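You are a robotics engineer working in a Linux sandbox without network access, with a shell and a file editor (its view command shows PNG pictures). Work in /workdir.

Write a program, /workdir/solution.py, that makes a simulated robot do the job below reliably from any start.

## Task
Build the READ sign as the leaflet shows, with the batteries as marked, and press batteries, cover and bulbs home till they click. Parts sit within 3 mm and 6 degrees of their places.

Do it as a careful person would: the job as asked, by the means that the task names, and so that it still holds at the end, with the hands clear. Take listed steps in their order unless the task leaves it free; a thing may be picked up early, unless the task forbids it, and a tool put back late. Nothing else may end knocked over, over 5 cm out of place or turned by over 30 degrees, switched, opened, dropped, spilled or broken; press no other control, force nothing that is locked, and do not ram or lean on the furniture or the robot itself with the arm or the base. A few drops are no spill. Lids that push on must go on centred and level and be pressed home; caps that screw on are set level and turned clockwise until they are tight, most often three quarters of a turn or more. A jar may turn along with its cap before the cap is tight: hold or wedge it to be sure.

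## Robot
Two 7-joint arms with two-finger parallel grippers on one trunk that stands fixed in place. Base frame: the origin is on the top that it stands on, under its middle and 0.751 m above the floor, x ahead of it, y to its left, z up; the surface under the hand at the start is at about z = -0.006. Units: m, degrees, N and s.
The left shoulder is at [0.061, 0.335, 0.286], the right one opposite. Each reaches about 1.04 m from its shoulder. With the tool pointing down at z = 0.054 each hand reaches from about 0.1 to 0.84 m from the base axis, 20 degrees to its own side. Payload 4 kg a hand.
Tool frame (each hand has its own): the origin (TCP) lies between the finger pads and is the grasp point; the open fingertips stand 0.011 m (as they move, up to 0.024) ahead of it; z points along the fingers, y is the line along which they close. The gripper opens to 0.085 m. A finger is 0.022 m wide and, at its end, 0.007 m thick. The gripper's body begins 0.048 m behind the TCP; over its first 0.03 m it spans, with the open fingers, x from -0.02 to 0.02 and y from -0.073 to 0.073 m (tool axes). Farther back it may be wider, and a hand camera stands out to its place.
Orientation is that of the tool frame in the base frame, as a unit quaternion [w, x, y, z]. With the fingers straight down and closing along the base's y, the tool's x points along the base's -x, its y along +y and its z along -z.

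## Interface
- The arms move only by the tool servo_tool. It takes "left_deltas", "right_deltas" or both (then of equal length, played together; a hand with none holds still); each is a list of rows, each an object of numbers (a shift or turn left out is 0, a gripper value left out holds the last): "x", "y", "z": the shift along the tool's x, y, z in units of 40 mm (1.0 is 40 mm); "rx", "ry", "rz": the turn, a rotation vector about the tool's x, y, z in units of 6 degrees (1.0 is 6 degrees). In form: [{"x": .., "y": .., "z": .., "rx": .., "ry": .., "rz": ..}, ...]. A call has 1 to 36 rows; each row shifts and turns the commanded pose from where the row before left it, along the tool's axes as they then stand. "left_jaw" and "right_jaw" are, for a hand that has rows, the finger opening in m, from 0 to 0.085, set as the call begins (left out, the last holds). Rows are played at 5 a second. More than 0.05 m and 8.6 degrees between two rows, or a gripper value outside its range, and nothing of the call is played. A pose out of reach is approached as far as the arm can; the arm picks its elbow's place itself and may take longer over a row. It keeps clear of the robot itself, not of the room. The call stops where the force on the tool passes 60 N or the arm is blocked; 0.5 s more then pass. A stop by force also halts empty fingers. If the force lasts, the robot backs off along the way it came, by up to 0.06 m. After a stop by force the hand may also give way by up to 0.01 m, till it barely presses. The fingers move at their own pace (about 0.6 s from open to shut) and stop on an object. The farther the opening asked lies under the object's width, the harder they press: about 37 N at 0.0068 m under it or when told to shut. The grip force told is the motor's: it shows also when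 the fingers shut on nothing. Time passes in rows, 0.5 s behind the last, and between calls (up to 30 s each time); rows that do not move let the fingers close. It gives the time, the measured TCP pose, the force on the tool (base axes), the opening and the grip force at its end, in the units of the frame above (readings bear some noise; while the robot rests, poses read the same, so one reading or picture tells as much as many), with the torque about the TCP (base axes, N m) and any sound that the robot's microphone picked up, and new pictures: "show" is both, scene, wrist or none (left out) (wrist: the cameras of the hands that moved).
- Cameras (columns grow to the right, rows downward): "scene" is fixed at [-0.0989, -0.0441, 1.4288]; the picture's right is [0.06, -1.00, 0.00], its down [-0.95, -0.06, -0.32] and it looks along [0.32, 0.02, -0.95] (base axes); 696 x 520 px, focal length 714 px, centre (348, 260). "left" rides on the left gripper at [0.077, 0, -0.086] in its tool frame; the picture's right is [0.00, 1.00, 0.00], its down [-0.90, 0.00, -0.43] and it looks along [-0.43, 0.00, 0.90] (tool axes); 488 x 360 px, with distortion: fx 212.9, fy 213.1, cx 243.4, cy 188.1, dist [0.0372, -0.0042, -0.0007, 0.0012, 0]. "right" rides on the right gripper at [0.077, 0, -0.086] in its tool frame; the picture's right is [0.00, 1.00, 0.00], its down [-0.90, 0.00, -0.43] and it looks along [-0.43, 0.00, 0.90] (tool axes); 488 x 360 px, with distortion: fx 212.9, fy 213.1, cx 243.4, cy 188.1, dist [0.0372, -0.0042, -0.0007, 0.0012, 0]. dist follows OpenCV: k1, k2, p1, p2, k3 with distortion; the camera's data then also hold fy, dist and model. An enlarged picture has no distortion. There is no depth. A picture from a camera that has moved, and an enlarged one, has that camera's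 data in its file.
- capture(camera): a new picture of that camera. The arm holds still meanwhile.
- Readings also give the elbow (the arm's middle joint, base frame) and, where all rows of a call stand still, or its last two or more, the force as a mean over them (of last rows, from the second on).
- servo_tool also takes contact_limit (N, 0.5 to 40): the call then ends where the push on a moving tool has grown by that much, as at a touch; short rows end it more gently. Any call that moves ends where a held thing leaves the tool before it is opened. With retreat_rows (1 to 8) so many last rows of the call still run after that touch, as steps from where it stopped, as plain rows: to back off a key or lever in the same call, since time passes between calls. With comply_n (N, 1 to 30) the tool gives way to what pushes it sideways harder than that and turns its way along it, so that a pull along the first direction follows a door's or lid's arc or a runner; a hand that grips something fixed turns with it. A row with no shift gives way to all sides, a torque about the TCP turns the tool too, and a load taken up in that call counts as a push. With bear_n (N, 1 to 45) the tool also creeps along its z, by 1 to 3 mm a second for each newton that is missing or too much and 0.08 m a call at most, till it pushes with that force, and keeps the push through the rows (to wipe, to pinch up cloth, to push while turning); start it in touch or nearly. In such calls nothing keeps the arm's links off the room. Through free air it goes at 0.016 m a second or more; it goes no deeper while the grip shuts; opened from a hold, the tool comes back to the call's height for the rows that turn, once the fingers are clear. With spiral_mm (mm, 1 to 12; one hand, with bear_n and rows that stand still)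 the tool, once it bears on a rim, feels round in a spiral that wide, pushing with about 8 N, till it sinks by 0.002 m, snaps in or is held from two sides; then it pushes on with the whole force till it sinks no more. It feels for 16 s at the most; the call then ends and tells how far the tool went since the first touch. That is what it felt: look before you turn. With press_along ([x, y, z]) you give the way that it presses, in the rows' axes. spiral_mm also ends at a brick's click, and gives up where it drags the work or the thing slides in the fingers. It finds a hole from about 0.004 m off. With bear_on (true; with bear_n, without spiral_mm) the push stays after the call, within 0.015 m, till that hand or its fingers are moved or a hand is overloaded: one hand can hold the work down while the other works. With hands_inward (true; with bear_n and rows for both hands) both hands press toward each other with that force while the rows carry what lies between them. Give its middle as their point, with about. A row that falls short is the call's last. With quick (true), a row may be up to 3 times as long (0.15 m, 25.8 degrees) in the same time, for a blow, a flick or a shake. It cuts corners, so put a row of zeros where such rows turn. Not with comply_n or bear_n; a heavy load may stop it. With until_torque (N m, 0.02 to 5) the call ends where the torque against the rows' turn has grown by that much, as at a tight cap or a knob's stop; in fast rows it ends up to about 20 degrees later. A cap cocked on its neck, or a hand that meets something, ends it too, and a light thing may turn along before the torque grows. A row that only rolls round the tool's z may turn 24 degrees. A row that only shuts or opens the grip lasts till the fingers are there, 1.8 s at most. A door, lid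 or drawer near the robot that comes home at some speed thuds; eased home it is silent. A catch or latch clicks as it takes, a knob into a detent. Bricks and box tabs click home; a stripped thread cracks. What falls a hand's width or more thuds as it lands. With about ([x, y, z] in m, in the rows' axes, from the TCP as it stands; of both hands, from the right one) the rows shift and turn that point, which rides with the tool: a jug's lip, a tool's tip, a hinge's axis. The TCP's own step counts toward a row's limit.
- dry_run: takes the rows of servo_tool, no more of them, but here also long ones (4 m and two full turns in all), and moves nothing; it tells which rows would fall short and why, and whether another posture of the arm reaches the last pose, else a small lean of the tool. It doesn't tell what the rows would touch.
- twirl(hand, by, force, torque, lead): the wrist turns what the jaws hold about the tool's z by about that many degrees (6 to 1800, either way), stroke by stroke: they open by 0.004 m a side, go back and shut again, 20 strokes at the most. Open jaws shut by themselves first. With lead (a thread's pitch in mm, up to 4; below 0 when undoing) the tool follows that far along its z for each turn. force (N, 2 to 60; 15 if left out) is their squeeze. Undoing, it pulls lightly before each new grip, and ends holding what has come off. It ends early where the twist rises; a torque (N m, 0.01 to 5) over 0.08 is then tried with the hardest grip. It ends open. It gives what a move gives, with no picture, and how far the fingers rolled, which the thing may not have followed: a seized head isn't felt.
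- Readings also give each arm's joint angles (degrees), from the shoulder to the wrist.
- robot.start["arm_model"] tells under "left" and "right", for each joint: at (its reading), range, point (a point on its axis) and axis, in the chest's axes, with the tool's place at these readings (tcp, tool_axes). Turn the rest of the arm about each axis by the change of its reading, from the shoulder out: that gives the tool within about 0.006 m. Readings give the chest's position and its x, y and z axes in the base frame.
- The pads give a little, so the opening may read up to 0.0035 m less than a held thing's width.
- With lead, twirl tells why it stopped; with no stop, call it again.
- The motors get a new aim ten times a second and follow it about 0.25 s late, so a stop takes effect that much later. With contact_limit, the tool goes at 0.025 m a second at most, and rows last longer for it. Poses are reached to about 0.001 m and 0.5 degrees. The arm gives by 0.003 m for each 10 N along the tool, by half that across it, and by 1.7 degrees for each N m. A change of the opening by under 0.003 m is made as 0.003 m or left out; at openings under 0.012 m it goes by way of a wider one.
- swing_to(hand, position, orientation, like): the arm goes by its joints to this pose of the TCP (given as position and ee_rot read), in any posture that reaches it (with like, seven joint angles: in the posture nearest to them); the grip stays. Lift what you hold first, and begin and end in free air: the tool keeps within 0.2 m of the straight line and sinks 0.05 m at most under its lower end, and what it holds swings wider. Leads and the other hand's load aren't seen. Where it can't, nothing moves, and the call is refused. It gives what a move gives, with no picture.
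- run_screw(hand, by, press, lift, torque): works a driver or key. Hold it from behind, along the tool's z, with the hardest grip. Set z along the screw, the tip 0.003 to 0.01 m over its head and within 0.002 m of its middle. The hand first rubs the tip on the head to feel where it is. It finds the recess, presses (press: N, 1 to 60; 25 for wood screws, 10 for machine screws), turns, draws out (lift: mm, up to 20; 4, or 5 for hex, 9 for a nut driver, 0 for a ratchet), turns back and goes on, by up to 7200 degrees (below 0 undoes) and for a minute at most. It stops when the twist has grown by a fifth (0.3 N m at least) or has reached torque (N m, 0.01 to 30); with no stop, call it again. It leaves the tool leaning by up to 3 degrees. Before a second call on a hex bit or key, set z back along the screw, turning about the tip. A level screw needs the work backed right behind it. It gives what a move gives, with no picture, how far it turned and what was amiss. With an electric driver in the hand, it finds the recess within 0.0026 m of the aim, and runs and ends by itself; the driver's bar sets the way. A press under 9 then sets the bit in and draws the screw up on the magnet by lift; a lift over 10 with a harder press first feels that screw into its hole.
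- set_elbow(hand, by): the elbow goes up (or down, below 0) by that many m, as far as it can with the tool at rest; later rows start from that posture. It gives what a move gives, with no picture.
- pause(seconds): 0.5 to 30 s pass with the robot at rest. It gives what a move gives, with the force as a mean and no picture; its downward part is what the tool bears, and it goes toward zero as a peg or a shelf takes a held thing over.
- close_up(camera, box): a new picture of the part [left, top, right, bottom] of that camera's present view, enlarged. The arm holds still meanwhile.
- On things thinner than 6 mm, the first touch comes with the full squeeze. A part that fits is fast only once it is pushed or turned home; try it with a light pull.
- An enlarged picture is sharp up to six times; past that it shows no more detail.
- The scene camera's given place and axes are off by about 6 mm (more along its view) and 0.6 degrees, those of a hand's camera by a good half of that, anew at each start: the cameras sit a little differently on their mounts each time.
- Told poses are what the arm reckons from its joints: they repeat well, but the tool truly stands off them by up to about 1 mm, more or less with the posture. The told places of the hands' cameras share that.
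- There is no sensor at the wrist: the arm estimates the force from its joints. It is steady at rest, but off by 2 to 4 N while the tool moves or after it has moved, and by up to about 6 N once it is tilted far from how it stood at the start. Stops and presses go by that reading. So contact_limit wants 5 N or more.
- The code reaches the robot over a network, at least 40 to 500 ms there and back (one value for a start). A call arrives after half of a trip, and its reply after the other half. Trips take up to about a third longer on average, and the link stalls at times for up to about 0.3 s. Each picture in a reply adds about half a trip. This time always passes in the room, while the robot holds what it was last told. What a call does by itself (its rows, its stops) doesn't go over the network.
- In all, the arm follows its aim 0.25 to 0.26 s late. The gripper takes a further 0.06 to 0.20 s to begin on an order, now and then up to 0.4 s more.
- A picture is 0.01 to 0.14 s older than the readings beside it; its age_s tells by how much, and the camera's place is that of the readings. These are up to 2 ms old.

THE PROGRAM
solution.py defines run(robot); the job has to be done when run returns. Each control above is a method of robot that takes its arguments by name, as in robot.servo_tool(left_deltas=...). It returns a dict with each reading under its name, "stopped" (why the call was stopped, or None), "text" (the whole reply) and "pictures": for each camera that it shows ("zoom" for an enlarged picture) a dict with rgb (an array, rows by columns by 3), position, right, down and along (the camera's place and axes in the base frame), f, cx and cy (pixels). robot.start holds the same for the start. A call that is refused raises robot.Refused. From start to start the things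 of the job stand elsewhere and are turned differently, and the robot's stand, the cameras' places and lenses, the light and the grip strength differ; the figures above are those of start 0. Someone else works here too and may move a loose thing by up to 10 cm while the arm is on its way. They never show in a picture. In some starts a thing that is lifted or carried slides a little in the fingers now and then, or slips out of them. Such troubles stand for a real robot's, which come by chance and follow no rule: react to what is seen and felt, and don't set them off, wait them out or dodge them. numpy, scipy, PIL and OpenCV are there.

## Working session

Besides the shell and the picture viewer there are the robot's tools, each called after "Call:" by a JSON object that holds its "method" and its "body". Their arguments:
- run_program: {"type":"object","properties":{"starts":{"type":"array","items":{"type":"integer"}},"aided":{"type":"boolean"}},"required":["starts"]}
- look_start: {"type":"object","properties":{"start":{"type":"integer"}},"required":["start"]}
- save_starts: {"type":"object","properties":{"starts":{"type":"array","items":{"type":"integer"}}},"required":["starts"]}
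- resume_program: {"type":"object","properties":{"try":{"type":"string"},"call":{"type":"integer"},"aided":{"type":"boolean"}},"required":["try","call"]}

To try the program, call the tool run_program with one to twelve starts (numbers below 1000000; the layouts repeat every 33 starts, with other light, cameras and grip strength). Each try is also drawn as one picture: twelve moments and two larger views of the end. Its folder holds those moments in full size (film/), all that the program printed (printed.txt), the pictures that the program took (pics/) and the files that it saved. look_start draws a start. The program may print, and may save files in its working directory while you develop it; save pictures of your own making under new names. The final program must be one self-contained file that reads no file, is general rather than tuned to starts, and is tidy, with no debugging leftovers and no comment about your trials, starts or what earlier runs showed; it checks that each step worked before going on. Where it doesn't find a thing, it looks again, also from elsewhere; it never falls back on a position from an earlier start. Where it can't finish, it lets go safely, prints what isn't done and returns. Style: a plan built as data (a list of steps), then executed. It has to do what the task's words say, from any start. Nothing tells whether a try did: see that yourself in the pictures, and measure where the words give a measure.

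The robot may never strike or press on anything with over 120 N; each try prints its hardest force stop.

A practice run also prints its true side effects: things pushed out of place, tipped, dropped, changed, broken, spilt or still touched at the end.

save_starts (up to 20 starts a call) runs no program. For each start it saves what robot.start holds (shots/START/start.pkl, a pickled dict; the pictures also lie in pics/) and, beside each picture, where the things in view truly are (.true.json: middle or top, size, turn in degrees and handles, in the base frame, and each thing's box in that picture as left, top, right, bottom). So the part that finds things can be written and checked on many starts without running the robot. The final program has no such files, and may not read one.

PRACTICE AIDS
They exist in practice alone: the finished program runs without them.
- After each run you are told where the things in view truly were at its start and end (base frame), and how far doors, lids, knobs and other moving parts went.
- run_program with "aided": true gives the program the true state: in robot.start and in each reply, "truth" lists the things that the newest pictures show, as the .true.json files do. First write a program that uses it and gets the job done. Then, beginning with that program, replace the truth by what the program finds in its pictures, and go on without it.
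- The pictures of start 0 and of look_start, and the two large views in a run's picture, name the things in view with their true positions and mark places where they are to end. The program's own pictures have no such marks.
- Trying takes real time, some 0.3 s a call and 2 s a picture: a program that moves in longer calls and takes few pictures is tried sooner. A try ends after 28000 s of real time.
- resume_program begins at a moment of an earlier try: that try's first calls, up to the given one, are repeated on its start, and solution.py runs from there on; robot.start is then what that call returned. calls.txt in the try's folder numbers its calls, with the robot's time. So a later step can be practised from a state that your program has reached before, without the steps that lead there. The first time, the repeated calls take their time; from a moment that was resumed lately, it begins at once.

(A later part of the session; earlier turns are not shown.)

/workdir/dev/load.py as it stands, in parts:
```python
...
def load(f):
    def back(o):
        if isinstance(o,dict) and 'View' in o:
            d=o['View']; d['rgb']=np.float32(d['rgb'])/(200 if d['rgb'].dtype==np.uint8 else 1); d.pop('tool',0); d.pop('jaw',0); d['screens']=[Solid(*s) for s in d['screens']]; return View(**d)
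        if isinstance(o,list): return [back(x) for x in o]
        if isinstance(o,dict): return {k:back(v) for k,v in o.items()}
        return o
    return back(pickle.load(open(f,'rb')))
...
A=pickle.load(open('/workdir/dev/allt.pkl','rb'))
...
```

```bash
cd /workdir; cat src/46_parts.py src/47_finding.py src/48_plan.py
```

```text
# ---------------------------------------------------------------- the parts

@dataclass
class Pinch:
    """A place where a part can be held between the pads, in the part's frame."""
    centre: np.ndarray
    across: np.ndarray
    width: float
    cost: float = 0.0


@dataclass(eq=False)
class Kind:
    """A kind of part."""
    name: str
    pieces: list  # what it looks like
    solids: list  # what room it takes
    pinches: list
    spins: np.ndarray  # turns about its z that change nothing
    rests: list  # its axes in the ways it can lie, each with how unhandy that way is
    entry: float  # how deep it goes into its seat
    engaged: float  # this near to home, the seat guides it
    clicks: bool

    def __post_init__(self):
        self.colours = list(dict.fromkeys(piece.colour for piece in self.pieces if piece.colour))
        self.points = np.vstack([piece.points for piece in self.pieces])
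        self.radius = norm(self.points).max()
        self.is_round = len(self.spins) > 2
        balls = balls_in(self.points.min(0), self.points.max(0), 0.005)
        self.balls = balls[clearances(balls, self.solids) < -0.004]

    def nearest_alike(self, frame, near):
        """Of the poses that look like this one, the one turned least from another."""
        if self.is_round:
            return pose(place_of(frame), shortest_turn(near[:3, 2], frame[:3, 2]) @ axes_of(near))
        return min(frame @ pose(axes=turn(Z, self.spins)), key=lambda alike: gap(alike, near)[1])


ALL_ROUND = np.arange(0, 360, 15.0)


def battery_kind():
    """Origin in its middle, z toward the plus pole."""
    return Kind("battery",
                [Piece.turned([(7, 24.2), (7, 11.2)], "red"), Piece.turned([(7, 11.2), (7, -25)], "green")],
                [Cylinder.box([-0.007, -0.007, -0.025], [0.007, 0.007, 0.025])],
                [Pinch(ORIGIN, Z, 0.05, 1.0)]
                + [Pinch(z * Z, turn(Z, spin) @ Y, 0.014, 60 * abs(z))
                   for z in (0, -0.016, 0.016) for spin in ALL_ROUND[:12]],
                ALL_ROUND, [(turn(Y, 90), 0)], entry=0.011, engaged=0.0105, clicks=True)


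def cover_kind():
    """Origin in its middle, y along it, open toward -z."""
    half = np.array([0.0145, 0.0645, 0.01])
    inside = half - [0.003, 0.003, 0]

    def crease(size, a, b, faces):
        return Crease(size * (a + b - np.cross(a, b)), size * (a + b + np.cross(a, b)), faces)

    creases = ([crease(half, a, b, (a, b)) for a, b in itertools.combinations([X, Y, Z, -X, -Y, -Z], 2) if a @ b == 0]
               + [crease(inside, -Z, side, (-Z,)) for side in (X, Y, -X, -Y)])
    return Kind("cover", [replace(Piece.box(-half, half, "dark"), creases=creases)], [Solid.box(-half, half)],
                [Pinch(y * Y, across, 2 * half @ across, cost + 30 * abs(y))
                 for y in (0, -0.022, 0.022, -0.045, 0.045) for across, cost in ((X, 0), (Z, 1))],
                np.array([0, 180]), [(turn(Y, roll), abs(roll) / 9) for roll in (0, 90, -90, 180)],
                entry=0.011, engaged=0.006, clicks=True)


def bulb_kind(colour):
    """Origin in the middle of the globe, z away from the stem."""
    return Kind(f"{colour} bulb",
                [Piece.turned([(0, 12.1), (3.5, 11.8), (8, 9.5), (11.2, 5), (12, 0), (11.2, -5), (8, -10)], colour),
                 Piece.turned([(8, -10), (7.5, -13)], colour),
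                 Piece.turned([(6, -13), (6, -24.5), (4.4, -26)], None)],
                [Solid(pose(), ORIGIN, 0.012), Cylinder.box([-0.007, -0.007, -0.026], [0.007, 0.007, 0])],
                [Pinch(ORIGIN, turn(Z, spin) @ turn(X, skew) @ Y, 0.024, (skew / 40) ** 2)
                 for skew in (0, -13, 13, -26, 26) for spin in ALL_ROUND[:12]],
                ALL_ROUND, [(turn(Y, 75), 0), (np.eye(3), np.inf)], entry=0.012, engaged=0.007, clicks=True)


def bar(left, right, bottom, top):
    return [(left, bottom), (right, bottom), (right, top), (left, top)]


def bowl(centre, outer, inner):
    """The right half of an oval ring, as convex strokes."""
    arcs = [(turn(Z, np.linspace(start, start + 45, 7)) @ X)[:, :2] for start in (-90, -45, 0, 45)]
    return [centre + np.vstack([arc * outer, arc[[0, -1]] * inner]) for arc in arcs]


def letter_kind(letter, colour, strokes, widest=None):
    """Origin in its middle, x to the right, y up, z out of its face; the back is bare wood.

    Strokes are in mm from the middle of its foot; widest is a height where its flanks are parallel.
    """
    def in_frame(corners):
        return np.c_[np.array(corners) - [0, 47], np.zeros(len(corners))] / 1000

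    face, top = 0.009 * Z, np.array([-0.001, 0.035, 0])
    flats = [in_frame(stroke) for stroke in [bar(-32, 32, 0, 14), *strokes]]
    body = np.vstack(flats[1:])
    left, right = body[:, 0].min(), body[:, 0].max()
    spots = [top, *in_frame([(-22, 10), (22, 10)]), *(flat.mean(0) for flat in flats[1:])]
    pinches = [Pinch(spot, Z, 0.018, 30 * norm(spot - top)) for spot in spots] + [Pinch(-0.037 * Y, X, 0.064, 3)]
    if widest:
        pinches.append(Pinch(in_frame([(500 * (left + right), widest)])[0], X, right - left, 2))
    return Kind(f"letter {letter}",
                [Piece(np.vstack([flat + face, flat - face]), colour) for flat in flats]
                + [Piece(flat - face, None, back_only=True) for flat in flats],
                [Solid.box(flat.min(0) - face, flat.max(0) + face) for flat in (flats[0], body)],
                pinches, np.array([0]),
                [(turn(X, 90), 0), (np.eye(3), 14), (turn(X, 180), 14)]
                + [(turn(X, 90) @ turn(Z, roll), np.inf) for roll in (90, 180, 270)],
                entry=0.014, engaged=0.009, clicks=False)


BATTERY, COVER = battery_kind(), cover_kind()
BULBS = {colour: bulb_kind(colour) for colour in ("pink", "yellow", "teal", "purple")}
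LETTERS = {
    "R": letter_kind("R", "pink", [bar(-31, -14, 14, 94), bar(-14, 4, 77.5, 94), bar(-14, 4, 45, 61.5),
                                   *bowl((4, 69.5), 24.5, 8), [(0, 45), (14.5, 47), (31, 14), (11, 14)]], 69.5),
    "E": letter_kind("E", "yellow", [bar(-29, -14, 14, 94), bar(-14, 26, 77.5, 94), bar(-14, 18.5, 47, 62.5),
                                     bar(-14, 26, 14, 31.5)], 85),
    "A": letter_kind("A", "teal", [[(-32, 14), (-14, 14), (8, 94), (-10, 94)],
                                   [(32, 14), (14, 14), (-8, 94), (10, 94)], bar(-12, 12, 32, 46)]),
    "D": letter_kind("D", "purple", [bar(-30, -13, 14, 94), bar(-13, -6, 77.5, 94), bar(-13, -6, 14, 30.5),
                                     *bowl((-6, 54), (36.5, 40), (20, 23.5))], 54)}


# ---------------------------------------------------------------- finding parts in pictures

class Patch:
    """The surroundings of a place in one view, small, to try a part's silhouette against."""
    SIZE = 192
    FRINGE = np.ones((33, 33), np.uint8)

    def __init__(self, view, kind, centre, screens):
        self.kind, eye = kind, place_of(view.camera)
        camera = pose(eye, shortest_turn(view.camera[:3, 2], centre - eye) @ axes_of(view.camera))
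        self.from_base = inverse(camera)
        half = 1.15 * kind.radius + 0.012
        self.focus = (self.SIZE - 1) / 2 / half * norm(centre - eye)
        across = np.linspace(-half, half, self.SIZE)
        points = apply(camera, np.stack(np.broadcast_arrays(across, across[:, None], norm(centre - eye)), -1))
        pixels = np.float32(view.project(points))
        self.masks = [cv2.remap(view.mask(colour), pixels, None, cv2.INTER_LINEAR) for colour in kind.colours]
        coarse = points[2::4, 2::4] - eye
        coarse *= np.minimum(1, (centre[2] + 0.004 - eye[2]) / np.minimum(coarse[..., 2:], -1e-6)).clip(0.5)
        clear = in_sight(eye, eye + coarse, screens + view.screens, 0)
        self.seen = np.uint8(view.shows(pixels) & clear.repeat(4, 0).repeat(4, 1))
        self.share_seen = self.seen[np.hypot(across, across[:, None]) < kind.radius].mean()
        self.coloured = np.sum(self.masks, 0) * self.seen

    def overlap(self, frame):
        """The areas that the silhouette and the colours near it have in common, and in all."""
        seen_at, canvas = self.from_base @ frame, np.zeros_like(self.seen)
        for piece in far_to_near(self.kind.pieces, seen_at):
            local = piece.points @ seen_at[:3, :3].T + seen_at[:3, 3]
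            paint(canvas, self.focus * local[:, :2] / local[:, 2:] + (self.SIZE - 1) / 2,
                  self.kind.colours.index(piece.colour) + 1 if piece.colour else 0)
        fringe = (cv2.dilate(canvas, self.FRINGE) > 0) & (canvas == 0)
        canvas *= self.seen
        common = sum(mask[canvas == i + 1].sum() for i, mask in enumerate(self.masks))
        return common, np.count_nonzero(canvas) + self.coloured[fringe].sum()


def match(patches, frame):
    """How well a pose explains the patches, from 0 to 1."""
    common, total = np.sum([patch.overlap(frame) for patch in patches], 0)
    return common / (total + 60)


def climb(patches, frame, steps):
    """The best matching pose nearby, by ever smaller trial steps; and its match."""
    kind, best = patches[0].kind, match(patches, frame)
    moves = np.diag([kind.radius] * 3 + [80] * 3)[:5 if kind.is_round else 6]
    for step, tried in [(steps[-1] / 2, moves[:3])] + [(step, moves) for step in steps]:
        for _ in range(6):
            before = best
            for move in np.vstack([tried, -tried]):
                trial = nudged(frame, step * move)
                if (score := match(patches, trial)) > best:
                    frame, best = trial, score
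            if best < before + 0.002:
                break
    return frame, best


def distinct(kind, found, count, angle):
    """The best of a list of (pose, match) that are turned this far from each other."""
    chosen = []
    for frame, score in sorted(found, key=lambda pair: -pair[1]):
        if all(gap(kind.nearest_alike(frame, other), other)[1] > angle for other, _ in chosen):
            chosen.append((frame, score))
            if len(chosen) == count:
                break
    return chosen


def search_poses(patches, centre, orientations):
    """Well matching poses near a place, starting from these orientations; each with its match."""
    kind = patches[0].kind
    starts = distinct(kind, [(frame, match(patches, frame)) for frame in pose(centre, orientations)], 8, 35)
    rough = distinct(kind, [climb(patches, frame, (0.2, 0.1)) for frame, _ in starts], 4, 15)
    return [climb(patches, frame, (0.05, 0.025)) for frame, _ in rough]


def resting_orientations(kind):
    return np.vstack([turn(Z, ALL_ROUND) @ axes for axes, _ in kind.rests])


def all_orientations(kind):
    spins = turn(Z, np.arange(0, 360 / len(kind.spins), 24))
    return (shortest_turn(Z, sphere(1, 110)[1:])[:, None] @ spins).reshape(-1, 3, 3)


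def blob_rays(view, kind, known):
    """Directions in which a view shows a kind's colours, other than on the known (pieces, pose)."""
    mask = np.uint8(sum(view.mask(colour) for colour in kind.colours) > 0.5)
    taken = np.zeros_like(mask)
    for pieces, frame in known:
        for piece in pieces:
            local = apply(inverse(view.camera) @ frame, piece.points)
            if piece.colour in kind.colours and local[:, 2].min() > 0.02:
                paint(taken, view.pixels(local), 1)
    mask[cv2.dilate(taken, view.kernel(0.003)) > 0] = 0
    mask = cv2.morphologyEx(mask, cv2.MORPH_OPEN, view.kernel(0.006))
    _, _, stats, middles = cv2.connectedComponentsWithStats(mask)
    large = stats[1:, cv2.CC_STAT_AREA] > view.kernel(0.3 * kind.radius).size
    return view.rays(middles[1:][large])


def crossings(views, kind, known):
    """Places where two views agree on a blob of a kind's colours, the surest first."""
    rays = [(place_of(view.camera), ray) for view in views for ray in blob_rays(view, kind, known)]
    found = []
    for (eye, ray), (other_eye, other_ray) in itertools.combinations(rays, 2):
        if norm(eye - other_eye) > 0.03 and angle_between(ray, other_ray) > 8:
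            reach = np.linalg.lstsq(np.c_[ray, -other_ray], other_eye - eye, rcond=None)[0]
            a, b = eye + reach[0] * ray, other_eye + reach[1] * other_ray
            if reach.min() > 0.08 and norm(a - b) < 0.3 * kind.radius:
                found.append((norm(a - b), (a + b) / 2))
    return [place for _, place in sorted(found, key=lambda crossing: crossing[0])]


@dataclass
class Fit:
    """A part's exact pose, with the numbers of its outline's points that lie on an edge and that should."""
    pose: np.ndarray
    hits: np.ndarray
    wanted: np.ndarray

    @property
    def share(self):
        return self.hits.sum() / max(self.wanted.sum(), 20)

    @property
    def support(self):
        return self.hits.sum() - 0.6 * self.wanted.sum()


CAMERA_SPREAD = [0.0004] * 3  # how far a camera may be from its told place


def part_spread(kind):
    return [0.005, 0.005, 0.005, 10, 10, 1e-6 if kind.is_round else 10]


def fit_part(views, kind, frame, screens, reaches=(0.004, 0.0025, 0.0015, 0.001)):
    """A part's pose from its outline in two or more views."""
    from_base = inverse(np.array([view.camera for view in views]))
    change, hits, wanted = fit_outlines(
        [(view, kind.pieces, screens + view.screens) for view in views],
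        lambda x: shifted(from_base @ nudged(frame, x), x[6:].reshape(-1, 3)),
        np.array(part_spread(kind) + CAMERA_SPREAD * len(views)), reaches)
    return Fit(nudged(frame, change), hits, wanted)


# ---------------------------------------------------------------- the plan

@dataclass(eq=False)
class Seat:
    """Where a part of this kind belongs, in the sign's frame."""
    kind: Kind
    pose: np.ndarray


def battery_seats():
    """The labels have both plus poles toward the last letter."""
    return [Seat(BATTERY, pose(cradle + 0.007 * Z, turn(X, 90))) for cradle in CRADLES]


def letter_seats(letters):
    return [Seat(LETTERS[letter], pose(slot + 0.033 * Z, turn(Z, -90) @ turn(X, 90)))
            for letter, slot in zip("READ", SLOTS) if letter in letters]


def bulb_seats(*colours):
    return [Seat(BULBS[colour], pose(socket + 0.014 * Z))
            for colour, socket in zip(np.repeat(list(BULBS), 2), SOCKETS) if colour in colours]


# The leaflet's steps; within a step the order is free.
PLAN = [battery_seats(),
        [Seat(COVER, pose([0.05, 0, DECK + 0.01]))],
        letter_seats("RE"),
        letter_seats("AD"),
        bulb_seats("pink", "yellow"),
        bulb_seats("teal", "purple")]
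```

```bash
cd /workdir; cat src/50_rig.py
```

```text
# ---------------------------------------------------------------- moving and looking

SWIVELS = np.array([0.0, -18, 18, -36, 36, -55, 55])
SIGHT_LINE = turn(Y, -8) @ Z  # in the tool frame; the fingers are not in its way
PARKED = {"left": pose([0.27, 0.56, 0.3], turn(Z, -30) @ DOWN),
          "right": pose([0.27, -0.56, 0.3], turn(Z, 30) @ DOWN)}


class Setback(Exception):
    """A step did not work out this time."""


class NoWay(Setback):
    """An arm cannot get to where it is wanted."""


class Roadmap:
    """Ways between two postures of an arm, by stops above and beside the straight line."""
    START, GOAL = 0, 1
    MARGIN = 0.018
    DETOURS = combinations([0, -0.055, -0.12, 0.07], [0], [0, 0.035, 0.075, 0.12, 0.19]).T

    def __init__(self, arm, start, goal, body, solids):
        self.arm, self.body, self.solids = arm, body, solids
        direct = np.linspace(start, goal, 5)
        tools = arm.forward(direct)[2]
        line = pose(np.linspace(*place_of(tools[[0, -1]]), len(direct)), axes_of(tools))
        stops, reached = arm.follow(np.repeat(direct[:, None], len(self.DETOURS), 1),
                                    shifted(line[:, None], self.DETOURS), 8)
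        stops = np.vstack([direct[1:-1], stops[reached]])
        stops = stops[(arm.slack(stops).min(1) > 3) & (self.room(stops)[0] > self.MARGIN)]
        self.stops = np.vstack([start, goal, stops])
        self.tools = arm.forward(self.stops)[2]
        places = place_of(self.tools)
        self.lengths = (20 + np.abs(self.stops - self.stops[:, None]).max(-1)
                        + norm((places - places[:, None]) * [60, 60, 400]))
        self.passed = set()

    def room(self, joints):
        points, _, tools = self.arm.forward(joints)
        return np.minimum(clearance(moved_balls(tools, self.body), self.solids + self.arm.foot(), 0.025),
                          clearance(self.arm.link_balls(points), self.solids, 0.025)), place_of(tools)

    def passable(self, a, b):
        """Whether a leg keeps the margin, which narrows toward the two ends of the way."""
        if (a, b) not in self.passed:
            first, last = self.stops[[a, b]]
            room, track = self.room(np.linspace(first, last, int(np.abs(last - first).max() / 2) + 8))
            needed = np.full(len(room), self.MARGIN)
            if a == self.START:
                needed = np.minimum(needed, room[0] - 0.002 + 0.15 * norm(track - track[0]))
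            if b == self.GOAL:
                needed = np.minimum(needed, max(room[-1] - 0.002, 0.002) + 0.15 * norm(track - track[-1]))
            if np.any(room < needed):
                self.lengths[a, b] = np.inf
                return False
            self.passed.add((a, b))
        return True

    def next_stop(self, here):
        """The next stop on the shortest clear way to the goal; None if there is no such way."""
        while self.passable(self.GOAL, self.GOAL):
            _, onward = dijkstra(self.lengths.T, indices=self.GOAL, return_predecessors=True)
            way = [here]
            while onward[way[-1]] >= 0:
                way.append(onward[way[-1]])
            if way[-1] != self.GOAL:
                break
            if all(self.passable(a, b) for a, b in zip(way, way[1:])):
                return way[1]
        return None


class Rig:
    """The robot's controls, in terms of poses in the base frame."""

    def __init__(self, robot):
        self.robot, self.state = robot, robot.start
        chest = pose(self.state["chest position"], rotation(rotation_vector(np.array(self.state["chest axes"]).T)))
        self.arms = {hand: Arm(self.state["arm_model"][hand], chest) for hand in HANDS}
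        self.aim = {hand: self.tool(hand) for hand in HANDS}
        self.lens = {hand: self.state["pictures"][hand] for hand in HANDS}
        self.mount = {hand: inverse(self.tool(hand)) @ self.told_camera(self.lens[hand]) for hand in HANDS}
        self.mount_error = {hand: pose() for hand in HANDS}
        self.white = {hand: np.ones(3) for hand in HANDS}
        self.load = {hand: np.zeros((0, 4)) for hand in HANDS}

    def tool(self, hand):
        axes = Rotation.from_quat(self.state[f"{hand}_ee_rot"], scalar_first=True).as_matrix()
        return pose(self.state[f"{hand}_position"], axes)

    def joints(self, hand):
        return np.array(self.state[f"{hand}_joint angles"])

    def jaw(self, hand):
        return self.state[f"{hand}_width"]

    def force(self, hand):
        return np.array(self.state[f"{hand}_ft_force"])

    def body(self, hand):
        return np.vstack([hand_balls(self.jaw(hand)), self.load[hand]])

    def fingers(self, hand):
        return [solid.within(self.tool(hand)) for solid in finger_solids(self.jaw(hand))]

    def limb(self, hand):
        return self.arms[hand].solids(self.joints(hand)) + self.fingers(hand)

    def stand(self):
        return CAMERA_MAST + self.arms["left"].foot() + self.arms["right"].foot()

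    # Short, straight moves.

    def servo(self, hand, rows, jaw=None, **options):
        if jaw is not None:
            options[f"{hand}_jaw"] = float(np.clip(jaw, 0, WIDEST_JAW))
        try:
            self.state = self.robot.servo_tool(**{f"{hand}_deltas": rows}, **options)
        except self.robot.Refused as refusal:
            raise Setback(f"a move was refused: {refusal}") from refusal
        if self.state["stopped"] or "bear_n" in options or "comply_n" in options:
            self.aim[hand] = self.tool(hand)

    def glide(self, hand, target, step=0.02, **options):
        """Go straight to a pose; tells whether nothing stopped the hand."""
        change = inverse(self.aim[hand]) @ target
        shift, twist = place_of(change), rotation_vector(axes_of(change))
        count = int(np.clip(np.ceil(max(norm(shift) / step, norm(twist) / 5)), 1, 36))
        rows = [dict(zip(("x", "y", "z", "rx", "ry", "rz"),
                         np.r_[shift @ rotation(twist * i / count) / 0.04 / count, twist / 6 / count].tolist()))
                for i in range(count)]
        self.servo(hand, rows, **options)
        distance, angle = gap(self.tool(hand), target)
        arrived = not self.state["stopped"] and distance < 0.004 and angle < 3
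        self.aim[hand] = target if arrived else self.tool(hand)
        return arrived

    def hold(self, hand, rows=1, **options):
        self.servo(hand, [{"x": 0.0}] * rows, **options)

    # Long moves, by the joints.

    def best_postures(self, hand, targets, solids, near=None):
        """For each target the best joint angles and their cost, which is infinite out of reach."""
        arm = self.arms[hand]
        joints, reached = arm.postures(targets, SWIVELS)
        slack = arm.slack(joints) / [15, 10, 15, 3, 15, 6, 10]
        room = clearance(arm.link_balls(arm.forward(joints)[0]),
                         solids + CAMERA_MAST + self.arms[OTHER[hand]].foot())
        cost = ((SWIVELS / 45) ** 2 + np.sum(ramp(slack, 3, 1) ** 2, -1) + ramp(room, 0.06, 0.02)
                + ramp(joints[..., 3], 50, 20))
        if near is not None:
            cost += np.abs(joints - near).max(-1) / 150
        cost[~reached | (slack.min(-1) < 1) | (room < 0.02) | (joints[..., 3] < 20)] = np.inf
        return joints[np.arange(len(targets)), cost.argmin(1)], cost.min(1)

    def swing(self, hand, target, joints):
        self.state = self.robot.swing_to(
            hand=hand, position=place_of(target).tolist(), like=joints.tolist(),
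            orientation=Rotation.from_matrix(axes_of(target)).as_quat(scalar_first=True).tolist())
        arrived = not self.state["stopped"] and gap(self.tool(hand), target)[0] < 0.006
        self.aim[hand] = target if arrived else self.tool(hand)
        if not arrived:
            raise Setback(f"the {hand} arm stopped on its way: {self.state['stopped']}")

    def travel(self, hand, target, joints, solids, make_room=True):
        """Go round everything to a pose; the other arm, if empty, makes room where it has to."""
        other = OTHER[hand]
        around = (solids + CAMERA_MAST + self.arms[other].foot()
                  + [solid.grown(0.012) for solid in self.limb(other)])
        roadmap = Roadmap(self.arms[hand], self.joints(hand), joints, self.body(hand), around)
        here = roadmap.START
        while (stop := roadmap.next_stop(here)) is not None:
            try:
                self.swing(hand, target if stop == roadmap.GOAL else roadmap.tools[stop], roadmap.stops[stop])
            except self.robot.Refused:
                roadmap.lengths[here, stop] = np.inf
                continue
            if stop == roadmap.GOAL:
                return
            here = stop
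        if not make_room or self.is_parked(other) or len(self.load[other]):
            raise NoWay(f"no clear way for the {hand} arm")
        self.park(other, solids)
        self.travel(hand, target, joints, solids, False)

    def is_parked(self, hand):
        return gap(self.tool(hand), PARKED[hand])[0] < 0.01

    def park(self, hand, solids):
        if not self.is_parked(hand):
            joints, _ = self.best_postures(hand, PARKED[hand][None], [])
            self.travel(hand, PARKED[hand], joints[0], solids, False)

    # The hands' cameras.

    @staticmethod
    def told_camera(picture):
        axes = np.array([picture["right"], picture["down"], picture["along"]]).T
        return pose(picture["position"], rotation(rotation_vector(axes)))

    def eye(self, hand):
        return place_of(self.tool(hand) @ self.mount[hand])

    def lens_pixels(self, hand, tools, points):
        local = apply(inverse(tools @ self.mount[hand] @ self.mount_error[hand]), points)
        lens = self.lens[hand]
        return lens["f"] * local[..., :2] / np.maximum(local[..., 2:], 1e-3) + [lens["cx"], lens["cy"]]

    def picture(self, hand, points):
        """An enlarged picture that takes in the points."""
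        whole = np.array(self.lens[hand]["rgb"].shape[1::-1])
        pixels = self.lens_pixels(hand, self.tool(hand), points).clip(0, whole)
        half = whole / 2 * np.clip((np.ptp(pixels, axis=0) / whole).max(), 1 / 6, 0.98)
        middle = np.clip((pixels.min(0) + pixels.max(0)) / 2, half, whole - half)
        shot = self.robot.close_up(camera=hand, box=np.r_[middle - half, middle + half].tolist())["pictures"]["zoom"]
        return View(hand, np.float32(shot["rgb"] / 255 / self.white[hand]), shot["f"],
                    np.array([shot["cx"], shot["cy"]]) - 0.5, self.told_camera(shot) @ self.mount_error[hand],
                    self.fingers(hand) + self.limb(OTHER[hand]) + self.stand())

    def in_frame(self, hand, tools, points):
        """Which points would show in the upper part of the picture, where the fingers hide nothing."""
        height, width = self.lens[hand]["rgb"].shape[:2]
        pixels = self.lens_pixels(hand, tools, points)
        return np.all((pixels > 0) & (pixels < [width, 0.58 * height]), -1)

    def viewpoints(self, hand, points, eyes, cost, solids):
        """Tool poses and postures that put the camera at one of the eyes, the best first."""
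        rolls = turn(SIGHT_LINE, np.arange(0, 360, 30))
        axes = shortest_turn(DOWN @ SIGHT_LINE, points.mean(0) - eyes)[:, None] @ DOWN @ rolls
        tools = pose(eyes[:, None] - axes @ place_of(self.mount[hand]), axes).reshape(-1, 4, 4)
        cost = np.repeat(cost, len(rolls)) + 6 * (1 - self.in_frame(hand, tools, points).mean(1))
        order = np.argsort(cost, kind="stable")
        for batch in np.split(order, range(360, len(order), 360)):
            batch = batch[clearance(moved_balls(tools[batch], self.body(hand)), solids + self.stand(), 0.04) > 0.032]
            if len(batch):
                joints, strain = self.best_postures(hand, tools[batch], solids, self.joints(hand))
                total = cost[batch] + strain
                for i in np.argsort(total)[:min(9, np.isfinite(total).sum()):4]:
                    yield tools[batch[i]], joints[i]

    def look_from(self, hand, points, eyes, cost, solids):
        """Bring the camera to the best of the eyes that it can get to, facing the points."""
        if len(self.load[OTHER[hand]]):
            solids = solids + self.limb(OTHER[hand])
        for tool, joints in itertools.islice(self.viewpoints(hand, points, eyes, cost, solids), 6):
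            try:
                self.travel(hand, tool, joints, solids)
                return
            except NoWay:
                continue
        raise NoWay(f"the {hand} camera finds no place to look from")

    def look(self, hand, points, toward, distance, solids):
        """Bring the camera to see the points from about this direction and distance."""
        eyes = eyes_round(points.mean(0), [distance, 1.35 * distance])
        offsets = eyes - points.mean(0)
        seen = in_sight(eyes[:, None], points, solids + self.stand()).mean(1)
        cost = (angle_between(offsets, toward) / 15) ** 2 + 5 * (norm(offsets) / distance - 1) + 8 * (1 - seen)
        self.look_from(hand, points, eyes, cost, solids)


def eyes_round(point, distances):
    """Places on domes over a point."""
    directions = [turn(Z, np.arange(count) * 360 / count) @ turn(Y, lean) @ Z
                  for lean, count in ((0, 1), (13, 6), (26, 12), (39, 16), (52, 20), (65, 24))]
    return point + np.vstack([distance * np.vstack(directions) for distance in distances])
```

```bash
cd /workdir; cat src/60_sign.py src/70_bench.py; cat dev/dbg.py dev/x3.py dev/load.py
```

```text
# ---------------------------------------------------------------- finding the sign

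UNKNOWN_BENCH = [Solid.box([-1, -1, -0.1], [1, 1, 0.13]), Solid.box([0.44, -1, 0], [1, 1, 0.22])]


def spot_sign(view):
    """The sign's rough pose, by matching its top to the picture laid flat; and how well it matches."""
    cell = 0.002
    xs, ys = np.arange(0.0, 0.56, cell), np.arange(-0.55, 0.45, cell)
    pixels = view.project(np.stack(np.broadcast_arrays(xs[:, None], ys, DECK), -1))
    flat = view.colours_at(pixels)[..., 2].copy()
    flat[~view.shows(pixels)] = np.median(flat)
    matches = []
    for yaw in np.arange(-20, 21, 1.0):
        template = np.full((121, 201), 0.5, np.float32)
        for points, shade in [(DECK_CORNERS, 1)] + [(mark.points, 0.4) for mark in DECK_MARKS]:
            corners = (points @ turn(Z, yaw).T)[:, 1::-1] / cell + [100, 60]
            cv2.fillConvexPoly(template, cv2.convexHull(np.int32(np.round(corners))), shade)
        _, match, _, (column, row) = cv2.minMaxLoc(cv2.matchTemplate(flat, template, cv2.TM_CCOEFF_NORMED))
        matches.append((pose([xs[row + 60], ys[column + 100], 0], turn(Z, yaw)), match))
    return max(matches, key=lambda found: found[1])


def align_to_sign(view, sign, spread, reaches):
    """The sign's pose as this view has it, and the matching share of its marks."""
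    change, hits, wanted = fit_outlines(
        [(view, DECK_MARKS, view.screens)],
        lambda x: [inverse(view.camera) @ nudged(sign, x)], np.repeat(spread, 3), reaches)
    return nudged(sign, change), hits[0] / max(wanted[0], 20)


def sign_in(view):
    """The sign's pose as this view has it, with nothing known before; None if it isn't there."""
    sign, match = spot_sign(view)
    if match < 0.45:
        return None
    sign, _ = align_to_sign(view, sign, [0.02, 0.5], (0.008, 0.006, 0.004))
    sign, share = align_to_sign(view, sign, [0.02, 2], (0.003, 0.002, 0.001))
    return sign if share > 0.7 else None


def find_sign(rig):
    """Look over the bench from above, from one place after another."""
    for hand in HANDS:
        tool = rig.tool(hand)
        rig.glide(hand, shifted(tool, [min(0, 0.39 - tool[0, 3]), 0, max(0, 0.3 - tool[2, 3])]))
    rig.park("right", UNKNOWN_BENCH)
    for y in (-0.05, 0.12, -0.2):
        area = combinations([0.12, 0.42], [y - 0.33, y + 0.33], [0.0]).T
        rig.look("left", area.mean(0, keepdims=True) + 0.14 * Z, Z, 0.28, UNKNOWN_BENCH)
        sign = sign_in(rig.picture("left", area))
        if sign is not None:
            return pose(place_of(sign), turn(Z, heading(sign[:3, 0])))
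    raise Setback("the sign's base is not to be seen")


def calibration_views(rig, hand, sign, solids):
    """Views of the sign from several sides, each with the edges of its marks."""
    side = np.sign(rig.arms[hand].shoulder[1])
    corners, found = apply(sign, DECK_CORNERS), []
    for x, y in ((0, 0), (-0.55, 0.1), (0, -0.6), (0.45, 0), (0, 0.7), (-0.3, 0.3), (0.3, -0.3), (-0.3, -0.3)):
        try:
            rig.look(hand, corners, np.array([x, y * side, 1]), 0.27, solids)
        except Setback:
            continue
        view = rig.picture(hand, apply(sign, DECK_CORNERS * [1.15, 1.08, 1]))
        seen = sign_in(view)
        if seen is not None:
            found.append((view, view.edges(DECK_MARKS, inverse(view.camera) @ seen, 0.001, view.screens)[0]))
        if len(found) == 5:
            return found
    raise Setback(f"the {hand} camera cannot make out the sign's marks")


def solve_mounts(found, sign):
    """The sign's pose and each camera's error on its mount that best explain the views."""
    spread = np.r_[[0.02] * 3, 3, ([0.004, 0.004, 0.008] + [0.5] * 3) * 2, [0.0004] * 3 * len(found)]

    def unpack(scaled):
        x = scaled * spread
        errors = {"left": nudged(pose(), x[4:10]), "right": nudged(pose(), x[10:16])}
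        return nudged(sign, np.r_[x[:3], 0, 0, x[3]]), errors, x[16:].reshape(-1, 3)

    def misses(scaled):
        frame, errors, arm_errors = unpack(scaled)
        return np.concatenate([scaled] + [
            view.misses(edges, inverse(view.camera @ errors[view.hand]) @ shifted(frame, arm_error))
            for (view, edges), arm_error in zip(found, arm_errors)])

    return unpack(least_squares(misses, np.zeros(len(spread)), loss="soft_l1").x)[:2]


def white_of(view, sign):
    """The colour cast of a camera, from the blank part of the sign's top."""
    pixels = view.project(apply(sign, combinations([-0.033, -0.02], np.linspace(-0.14, 0.14, 15), [DECK]).T))
    colour = np.median(view.colours_at(pixels[None])[0], axis=0) / DECK_COLOUR
    return colour / colour.mean()


# ---------------------------------------------------------------- what is known of the bench

@dataclass(eq=False)
class Part:
    kind: Kind
    pose: np.ndarray = None  # None while it is carried or its place is unknown
    seat: Seat = None
    hand: str = None

    @property
    def is_lost(self):
        return self.pose is None and self.hand is None

    @property
    def is_loose(self):
        return self.pose is not None and self.seat is None


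class Bench:
    """The furniture, the sign and the parts, as last seen."""
    FAIR, GOOD = 0.5, 0.85

    def __init__(self, sign, stand):
        self.frame, self.sign, self.stand = sign, sign, stand
        self.parts = sorted((Part(seat.kind) for step in PLAN for seat in step), key=lambda part: -part.kind.radius)
        self.unsure = []  # space where a lost part may be

    def placed(self, without=None):
        return [part for part in self.parts if part.pose is not None and part is not without]

    def solids(self, without=None):
        return ([solid.within(self.frame) for solid in FURNITURE] + [solid.within(self.sign) for solid in SIGN_SOLIDS]
                + [solid.within(part.pose) for part in self.placed(without) for solid in part.kind.solids])

    def is_free(self, point, without):
        """Whether the middle of a part can be here."""
        return (WORK_AREA.within(self.frame).distance(point) < 0
                and all(solid.distance(point) > 0.002 for solid in self.bulk(without)))

    def bulk(self, without):
        """The solids that no part can be sunk into far."""
        return ([solid.within(self.frame) for solid in [*FLOORS, BULB_RACK, *SHELF, CLOTH.grown(-0.015)]]
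                + [BASE.within(self.sign)] + [solid.grown(-0.005) for solid in self.stand]
                + [solid.within(part.pose) for part in self.placed(without) for solid in part.kind.solids])

    def patches(self, part, views, centre):
        """Patches from up to three places, from the views that show most of the part's colours here."""
        screens, chosen = self.solids(part), {}
        patches = {view: Patch(view, part.kind, centre, screens) for view in views if view.shows(view.project(centre))}
        for view in sorted(patches, key=lambda view: -patches[view].coloured.sum() * patches[view].share_seen ** 2):
            if all(gap(view.camera, other.camera)[0] > 0.03 for other in chosen):
                chosen[view] = patches[view]
        return list(chosen.values())[:3]

    def candidates(self, part, views, centre):
        """Poses of a part near a place, with their matches: as it last lay, as it can rest, or any other way."""
        kind, patches = part.kind, self.patches(part, views, centre)
        if len(patches) < 2 or sum(patch.coloured.sum() for patch in patches) < 1500:
            return []
        found = search_poses(patches, centre, resting_orientations(kind))
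        if part.pose is not None:
            found.append(climb(patches, part.pose, (0.1, 0.05, 0.025)))
        frame, score = max(found, key=lambda pair: pair[1])
        if score > 0.4 and (score < self.GOOD or kind.is_round):
            found += search_poses(patches, place_of(frame), all_orientations(kind))
        return distinct(kind, [(frame, score) for frame, score in found
                               if score > self.FAIR and self.is_free(place_of(frame), part)], 4, 15)

    def measure(self, part, views):
        """Take a part's exact pose from close views of where it last was; it is lost if they don't show it."""
        found = self.candidates(part, views, place_of(part.pose))
        starts = [frame for frame, score in found if score > found[0][1] - 0.08]
        if part.kind is COVER:  # its silhouette hardly tells which way up it is
            starts = [frame @ pose(axes=turn(Y, roll)) for frame in [*starts[:1], part.pose]
                      for roll in range(0, 360, 30)]
        fits = [fit_part(views, part.kind, frame, self.solids(part)) for frame in starts]
        fits = [fit_part(views, part.kind, frame, self.solids(part))
                for frame, _ in distinct(part.kind, [(fit.pose, fit.support) for fit in fits], 3, 3)]
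        best = max(fits, key=lambda fit: fit.support, default=None)
        self.FITS = fits
        part.pose = best.pose if best and best.share > 0.55 else None

    def discover(self, views):
        """Look for the lost parts in these views."""
        for part in self.parts:
            if not part.is_lost:
                continue
            known = [(SIGN_COLOURS, self.sign)] + [(other.kind.pieces, other.pose) for other in self.placed()]
            tried, found, best = [], None, 0
            for centre in crossings(views, part.kind, known):
                if (best < self.GOOD and self.is_free(centre, part)
                        and all(norm(centre - other) > 0.4 * part.kind.radius for other in tried)):
                    tried.append(centre)
                    for frame, score in self.candidates(Part(part.kind), views, centre):
                        if score > best:
                            found, best = frame, score
            part.pose = found



# ---- development only
import pickle, time, traceback
np.set_printoptions(precision=2, suppress=True, linewidth=200)
_LOG = open('log.txt', 'w')
def log(*a): print(*a, file=_LOG, flush=True)
def keep(name, obj):
    def plain(o):
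        if isinstance(o, View):
            d = dict(o.__dict__); d['rgb'] = np.uint8(np.clip(o.rgb*200+.5,0,255)); d['screens'] = [(s.frame, s.half, s.radius) for s in o.screens]; return {'View': d}
        if isinstance(o, (list, tuple)): return [plain(x) for x in o]
        if isinstance(o, dict): return {k: plain(v) for k, v in o.items()}
        return o
    pickle.dump(plain(obj), open(name + '.pkl', 'wb'))
class Spy:
    def __init__(s, robot, verbose=True):
        s._r = robot; s.start = robot.start; s.Refused = robot.Refused; s.n = 0; s.verbose = verbose; s.truth = {}; s.t0 = time.time(); s.keys = set(robot.start)
    def __getattr__(s, name):
        f = getattr(s._r, name)
        def call(**k):
            try: r = f(**k)
            except s._r.Refused as e:
                log('   REFUSED', name, k.get('hand'), e); raise
            s.n += 1; s.last = r
            if s.verbose and 'time_s' in r:
                h = k.get('hand') or ('left' if 'left_deltas' in k else 'right')
                o = {a: (round(b, 4) if isinstance(b, float) else b) for a, b in k.items() if a in ('contact_limit', 'bear_n', 'spiral_mm', 'comply_n', h + '_jaw')}
                ex = {a: b for a, b in r.items() if a not in s.keys and 'joints allow' not in a and 'mean force' not in a}
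                log('   #%d %s %s t%.0f' % (s.n, name[:5], h[0], r['time_s']), np.round(np.array(r[h + '_position']) * 1e3, 1), np.int32(r[h + '_joint angles']) if name == 'swing_to' else 'F%s w%.1f' % (r[h + '_ft_force'], r[h + '_width'] * 1e3), o or '', r['stopped'] or '', ex or '')
            return r
        return call
def run(robot):
    robot=Spy(robot); rig=Rig(robot); t0=time.process_time()
    sign=find_sign(rig); log('found',time.process_time()-t0)
    solids=[s.within(sign) for s in FURNITURE+SIGN_SOLIDS+[Solid.box([-0.15,-0.55,0],[0.22,-0.19,0.1])]]
    found=[v for h in HANDS for v in calibration_views(rig,h,sign,solids)]
    sign,rig.mount_error=solve_mounts(found,sign); log('cal',time.process_time()-t0,place_of(sign)*1e3,heading(sign[:3,0]))
    views=[]
    for lean,ys in ((-0.45,np.linspace(-0.42,0.45,7)),(0.15,np.linspace(0.52,-0.49,8))):
      for y in ys:
        h='right' if y+sign[1,3]<0 else 'left'
        rig.look(h,apply(sign,combinations([-0.18,0,0.22],[y-0.1,y+0.1],[0.04]).T),np.array([lean,0,1]),0.33,solids)
        for xs in ([-0.24,0.1],[-0.06,0.3]): views.append(rig.picture(h,apply(sign,combinations(xs,[y-0.18,y+0.18],[0.0]).T)))
    b=Bench(sign,rig.stand()); b.discover(views); log('survey',time.process_time()-t0)
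    close=[]
    for p in b.placed():
        c=place_of(p.pose); h='right' if c[1]<0 else 'left'; V=[]
        for toward in ([-0.3,0.45,1],[-0.3,-0.45,1],[0.35,0,1]):
            try: rig.look(h,c+0.02*Z+circle(p.kind.radius,6),np.array(toward),0.2,b.solids())
            except Setback as e: log(p.kind.name,e); continue
            V.append(rig.picture(h,c+sphere(p.kind.radius+0.035,30)))
        close.append((p.kind.name,p.pose,V))
    keep('data',dict(sign=sign,err=rig.mount_error,survey=views,close=close))
import glob,pickle,sys,time
for f in sorted(glob.glob('/workdir/src/*.py')): exec(compile(open(f).read(),f,'exec'))
np.set_printoptions(precision=2,suppress=True,linewidth=200)
def load(f):
    def back(o):
        if isinstance(o,dict) and 'View' in o:
            d=o['View']; d['rgb']=np.float32(d['rgb'])/(200 if d['rgb'].dtype==np.uint8 else 1); d.pop('tool',0); d.pop('jaw',0); d['screens']=[Solid(*s) for s in d['screens']]; return View(**d)
        if isinstance(o,list): return [back(x) for x in o]
        if isinstance(o,dict): return {k:back(v) for k,v in o.items()}
        return o
    return back(pickle.load(open(f,'rb')))
def bgr(rgb): return np.ascontiguousarray((np.clip(rgb,0,1)*255).astype('u1')[...,::-1])
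def draw(view,items,sc=2,reach=0.001,screens=None):
    im=cv2.resize(bgr(view.rgb),None,fx=sc,fy=sc,interpolation=cv2.INTER_CUBIC)
    for pieces,frame in items:
        S=inverse(view.camera)@frame
        for P,_,_ in view.outline(pieces,S):
            for u in view.pixels(apply(S,P)): cv2.circle(im,tuple(np.int32(np.round((u+.5)*sc-.5))),1,(255,0,0),-1)
        if reach:
            e,_=view.edges(pieces,S,reach,view.screens if screens is None else screens)
            for u in e[:,3:5]: cv2.circle(im,tuple(np.int32(np.round((u+.5)*sc-.5))),1,(0,0,255),-1)
    return im
def mont(ims,cols,f='/tmp/a.png',labels=None):
    H=max(i.shape[0] for i in ims);W=max(i.shape[1] for i in ims); M=np.zeros((-(-len(ims)//cols)*H,cols*W,3),np.uint8)
    for k,i in enumerate(ims):
        y,x=k//cols*H,k%cols*W; M[y:y+i.shape[0],x:x+i.shape[1]]=i
        if labels: cv2.putText(M,str(labels[k]),(x+2,y+14),0,0.5,(0,0,255),1)
    cv2.imwrite(f,M)
def ortho(view,O,U,V,nu,nv,s,step=None,u0=0,v0=0,su=1,sv=1):
    a,b=np.meshgrid((np.arange(nu)-nu/2)*s,(np.arange(nv)-nv/2)*s)
    im=bgr(view.colours_at(view.project(np.array(O)+a[...,None]*np.array(U)+b[...,None]*np.array(V))))
    if step:
        ov=im.copy()
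        for k in range(-60,60):
            x=int(round(nu/2+k*step/s)); y=int(round(nv/2+k*step/s)); cv2.line(ov,(x,0),(x,nv),(255,0,0),1); cv2.line(ov,(0,y),(nu,y),(255,0,0),1)
        im=cv2.addWeighted(im,.75,ov,.25,0)
        for k in range(-60,60):
            x=int(round(nu/2+k*step/s)); y=int(round(nv/2+k*step/s))
            cv2.putText(im,'%d'%round((u0+su*k*step)*1000),(x,10),0,0.35,(0,0,255)); cv2.putText(im,'%d'%round((v0+sv*k*step)*1000),(0,y),0,0.35,(0,0,255))
    return im
A=pickle.load(open('/workdir/dev/allt.pkl','rb'))
class R0: pass
def rig_of(k):
    r=R0(); r.start=pickle.load(open(f'/workdir/shots/{k%33}/start.pkl','rb')); return Rig(r)
KINDS={s.kind.name:s.kind for st in PLAN for s in st}
def middle(kind,T): return at(T,-0.007*Z*('bulb' in kind.name))
```

```bash
cd /workdir; ls dev runs; cat /tmp/t2.py; cat /tmp/v.py; python3 -c "
exec(open('dev/load.py').read())
print(type(A), A.keys() if hasattr(A,'keys') else len(A)); print(A[6])
"; cat shots/6/*.true.json shots/6/pics/*.true.json 2>/dev/null | head -c 2500
```

```text
dev:
allt.pkl
c28.py
cal0.py
cal007.pkl
dbg.py
exp_lib.py
frames.pkl
lib0.py
load.py
mont.py
pm.py
s28.py
x1.py
x2.py
x3.py

runs:
003_start2
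004_start0
005_start0
006_start0
007_start11
007_start2
007_start28
008_start28
009_start28
010_start28
011_start28
012_start28
013_start0
013_start10
013_start12
013_start25
013_start6
013_start8
014_start10
014_start12
014_start6
014_start8
exec(open('dev/load.py').read())
out={}
for k in map(int,sys.argv[1:]):
    D=load(f'runs/014_start{k}/data.pkl'); b=Bench(D['sign'],rig_of(k).stand()); t=time.time()
    b.parts=[Part(KINDS[n],T) for n,T,V in D['close']]; print('start',k,len(b.parts)); row=[]
    for p,(n,T,V) in zip(b.parts,D['close']):
        tr=min(A[k],key=lambda t:norm(middle(p.kind,T)-t['centre'])); t=time.time()
        b.measure(p,V); T2=p.pose
        if T2 is None: print(n,'LOST',[round(f.share,2) for f in b.FITS]); continue
        print('%-11s'%n,((middle(p.kind,T2)-tr['centre'])*1e3).round(1),'t%.1f/%d'%(angle_between(T2[:3,2],Z),tr['tilt']),' '.join('%d:%.2f:%d'%(angle_between(f.pose[:3,2],Z),f.share,f.support) for f in [next(f for f in b.FITS if f.pose is T) for T,_ in distinct(p.kind,[(f.pose,f.support) for f in b.FITS],3,8)]),'%.0fs'%(time.time()-t))
    out[k]=[p.pose for p in b.parts]
pickle.dump(out,open('/tmp/found.pkl','wb'))
exec(open('dev/load.py').read())
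F=pickle.load(open('/tmp/found.pkl','rb')); ims=[]
for a in sys.argv[1:]:
    k,i=map(int,a.split(':')); n,T,V=load(f'runs/014_start{k}/data.pkl')['close'][i]; kind=KINDS[n]; T=F[k][i]
    for v in V:
        u=v.project(place_of(T)); r=int(1.15*kind.radius*v.focus/at(inverse(v.camera),place_of(T))[2])
        im=draw(v,[(kind.pieces,T)],2); ims.append(cv2.resize(cv2.getRectSubPix(im,(4*r,4*r),tuple(2*u)),(240,240),interpolation=cv2.INTER_AREA))
        m=sum(v.mask(c) for c in kind.colours); ims.append(cv2.resize(cv2.getRectSubPix(bgr(np.dstack([m]*3)),(2*r,2*r),tuple(u)),(240,240)))
mont(ims,6)
<class 'dict'> dict_keys([0, 1, 2, 3, 4, 5, 6, 7, 8, 9, 10, 11, 12, 13, 14, 15, 16, 17, 18, 19, 20, 21, 22, 23, 24, 25, 26, 27, 28, 29, 30, 31, 32])
[{'name': 'teal letter', 'centre': [0.352, -0.201, 0.045], 'size': [0.064, 0.018, 0.094], 'yaw': -90.0, 'tilt': 0, 'foot_top_z': [-0.002, 0.092], 'box': [200, 77, 246, 95]}, {'name': 'yellow letter', 'centre': [0.353, -0.301, 0.045], 'size': [0.064, 0.018, 0.094], 'yaw': -90.0, 'tilt': 0, 'foot_top_z': [-0.002, 0.092], 'box': [98, 76, 179, 96]}, {'name': 'purple letter', 'centre': [0.247, -0.202, 0.045], 'size': [0.064, 0.018, 0.094], 'yaw': -90.0, 'tilt': 0, 'foot_top_z': [-0.002, 0.092], 'box': [194, -1, 228, 0]}, {'name': 'pink letter', 'centre': [0.248, -0.302, 0.045], 'size': [0.064, 0.018, 0.094], 'yaw': -90.0, 'tilt': 0, 'foot_top_z': [-0.002, 0.092], 'box': [112, -2, 166, 0]}, {'name': 'rechargeable battery', 'centre': [0.441, 0.164, 0.005], 'size': [0.05, 0.014, 0.014], 'yaw': -6.0, 'tilt': 11, 'foot_top_z': [-0.003, 0.013], 'box': [440, 127, 468, 159]}, {'name': 'rechargeable battery', 'centre': [0.427, 0.022, 0.005], 'size': [0.05, 0.014, 0.014], 'yaw': -12.0, 'tilt': 11, 'foot_top_z': [-0.003, 0.013], 'box': [353, 119, 376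, 152]}, {'name': 'battery cover', 'centre': [0.467, -0.126, 0.008], 'size': [0.129, 0.029, 0.02], 'yaw': 88.0, 'tilt': 0, 'foot_top_z': [-0.002, 0.018], 'box': [232, 150, 312, 172]}, {'name': 'pink bulb', 'centre': [0.409, 0.339, 0.008], 'size': [0.024, 0.024, 0.038], 'yaw': -106.0, 'tilt': 75, 'foot_top_z': [-0.011, 0.027]}, {'name': 'pink bulb', 'centre': [0.145, 0.447, 0.0], 'size': [0.024, 0.024, 0.038], 'yaw': -149.0, 'tilt': 75, 'foot_top_z': [-0.019, 0.02]}, {'name': 'yellow bulb', 'centre': [0.233, 0.418, 0.02], 'size': [0.024, 0.024, 0.038], 'yaw': -90.0, 'tilt': 0, 'foot_top_z': [0.001, 0.039]}, {'name': 'yellow bulb', 'centre': [0.272, 0.461, 0.008], 'size': [0.024, 0.024, 0.038], 'yaw': 142.0, 'tilt': 75, 'foot_top_z': [-0.011, 0.027]}, {'name': 'teal bulb', 'centre': [0.414, 0.4, 0.008], 'size': [0.024, 0.024, 0.038], 'yaw': -46.0, 'tilt': 75, 'foot_top_z': [-0.011, 0.027]}, {'name': 'teal bulb', 'centre': [0.391, 0.306, 0.008], 'size': [0.024, 0.024, 0.038], 'yaw': 7.0, 'tilt': 75, 'foot_top_z': [-0.011, 0.027]}, {'name': 'purple bulb', 'centre': [0.356, 0.408, 0.008], 'size': [0.024, 0.024, 0.038], 'yaw': -72.0, 'tilt': 75, 'foot_top_z': [-0.011, 0.027]}, {'name': 'purple bulb', 'centre': [0.136, 0.396, 0.0], 'size': [0.024, 0.024, 0.038], 'yaw': 109.0, 'tilt': 75, 'foot_top_z': [-0.019, 0.02]}, {'name': 'wing nut', 'centre': [0.533, 0.085, 0.132], 'size': [0.042, 0.017, 0.02], 'yaw': -90.0, 'tilt': 0, 'foot_top_z': [0.122, 0.142], 'box': [429, 230, 469, 248]}]
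{"time_s": 0.0, "things": [{"name": "teal letter", "centre": [0.352, -0.201, 0.045], "size": [0.064, 0.018, 0.094], "yaw": -90.0, "tilt": 0, "foot_top_z": [-0.002, 0.092], "box": [-17, 76, 46, 92]}, {"name": "yellow letter", "centre": [0.353, -0.301, 0.045], "size": [0.064, 0.018, 0.094], "yaw": -90.0, "tilt": 0, "foot_top_z": [-0.002, 0.092]}, {"name": "purple letter", "centre": [0.247, -0.202, 0.045], "size": [0.064, 0.018, 0.094], "yaw": -90.0, "tilt": 0, "foot_top_z": [-0.002, 0.092], "box": [-20, -7, 15, 11]}, {"name": "pink letter", "centre": [0.248, -0.302, 0.045], "size": [0.064, 0.018, 0.094], "yaw": -90.0, "tilt": 0, "foot_top_z": [-0.002, 0.092]}, {"name": "rechargeable battery", "centre": [0.441, 0.164, 0.005], "size": [0.05, 0.014, 0.014], "yaw": -6.0, "tilt": 11, "foot_top_z": [-0.003, 0.013], "box": [236, 126, 247, 154]}, {"name": "rechargeable battery", "centre": [0.427, 0.022, 0.005], "size": [0.05, 0.014, 0.014], "yaw": -12.0, "tilt": 11, "foot_top_z": [-0.003, 0.013], "box": [161, 118, 170, 146]}, {"name": "battery cover", "centre": [0.467, -0.126, 0.008], "size": [0.129, 0.029, 0.02], "yaw": 88.0, "tilt": 0, "foot_top_z": [-0.002, 0.018], "box": [48, 142, 128, 163]}, {"name": "pink bulb", "centre": [0.409, 0.339, 0.008], "size": [0.024, 0.024, 0.038], "yaw": -106.0, "tilt": 75, "foot_top_z": [-0.011, 0.027], "box": [326, 114, 350, 130]}, {"name": "pink bulb", "centre": [0.145, 0.447, 0.0], "size": [0.024, 0.024, 0.038], "yaw": -149.0, "tilt": 75, "foot_top_z": [-0.019, 0.02]}, {"name": "yellow bulb", "centre": [0.233, 0.418, 0.02], "size": [0.024, 0.024, 0.038], "yaw": -90.0, "tilt": 0, "foot_top_z": [0.001, 0.039], "box": [419, -5, 435, -2]}, {"name": "yellow bulb", "centre": [0.272, 0.461, 0.008], "size": [0.024, 0.024, 0.038], "yaw": 142.0, "tilt":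 75, "foot_top_z": [-0.011, 0.027], "box": [431, 9, 454, 41]}, {"name": "teal bulb", "centre": [0.414, 0.4, 0.008], "size": [0.024, 0.024, 0.038], "yaw": -46.0, "tilt": 75, "foot_top_z": [-0.011, 0.027], "box": [365, 115, 382, 137]}, {"name": "teal bulb", "centre": [0.391, 0.306, 0.008], "size": [0.024, 0.024, 0.038], "yaw": 7.0, "tilt": 75, "foot_top_z": [-0.011, 0.027], "box": [312, 103, 331, 122]}, {"name": "purple bulb", "centre": [0.356, 0.408, 0.008], "size": [0.024, 0.024, 0.038], "yaw": -72.0, "tilt": 75, "foot_top_z": [-0.011, 0.027], "box": [375, 77, 400, 102]}, {"name": "purple bulb", "centre": [0.136, 0.396, 0.0], "size": [0.024, 0.024, 0.038], "yaw": 109.0, "tilt": 75, "foot_to
```

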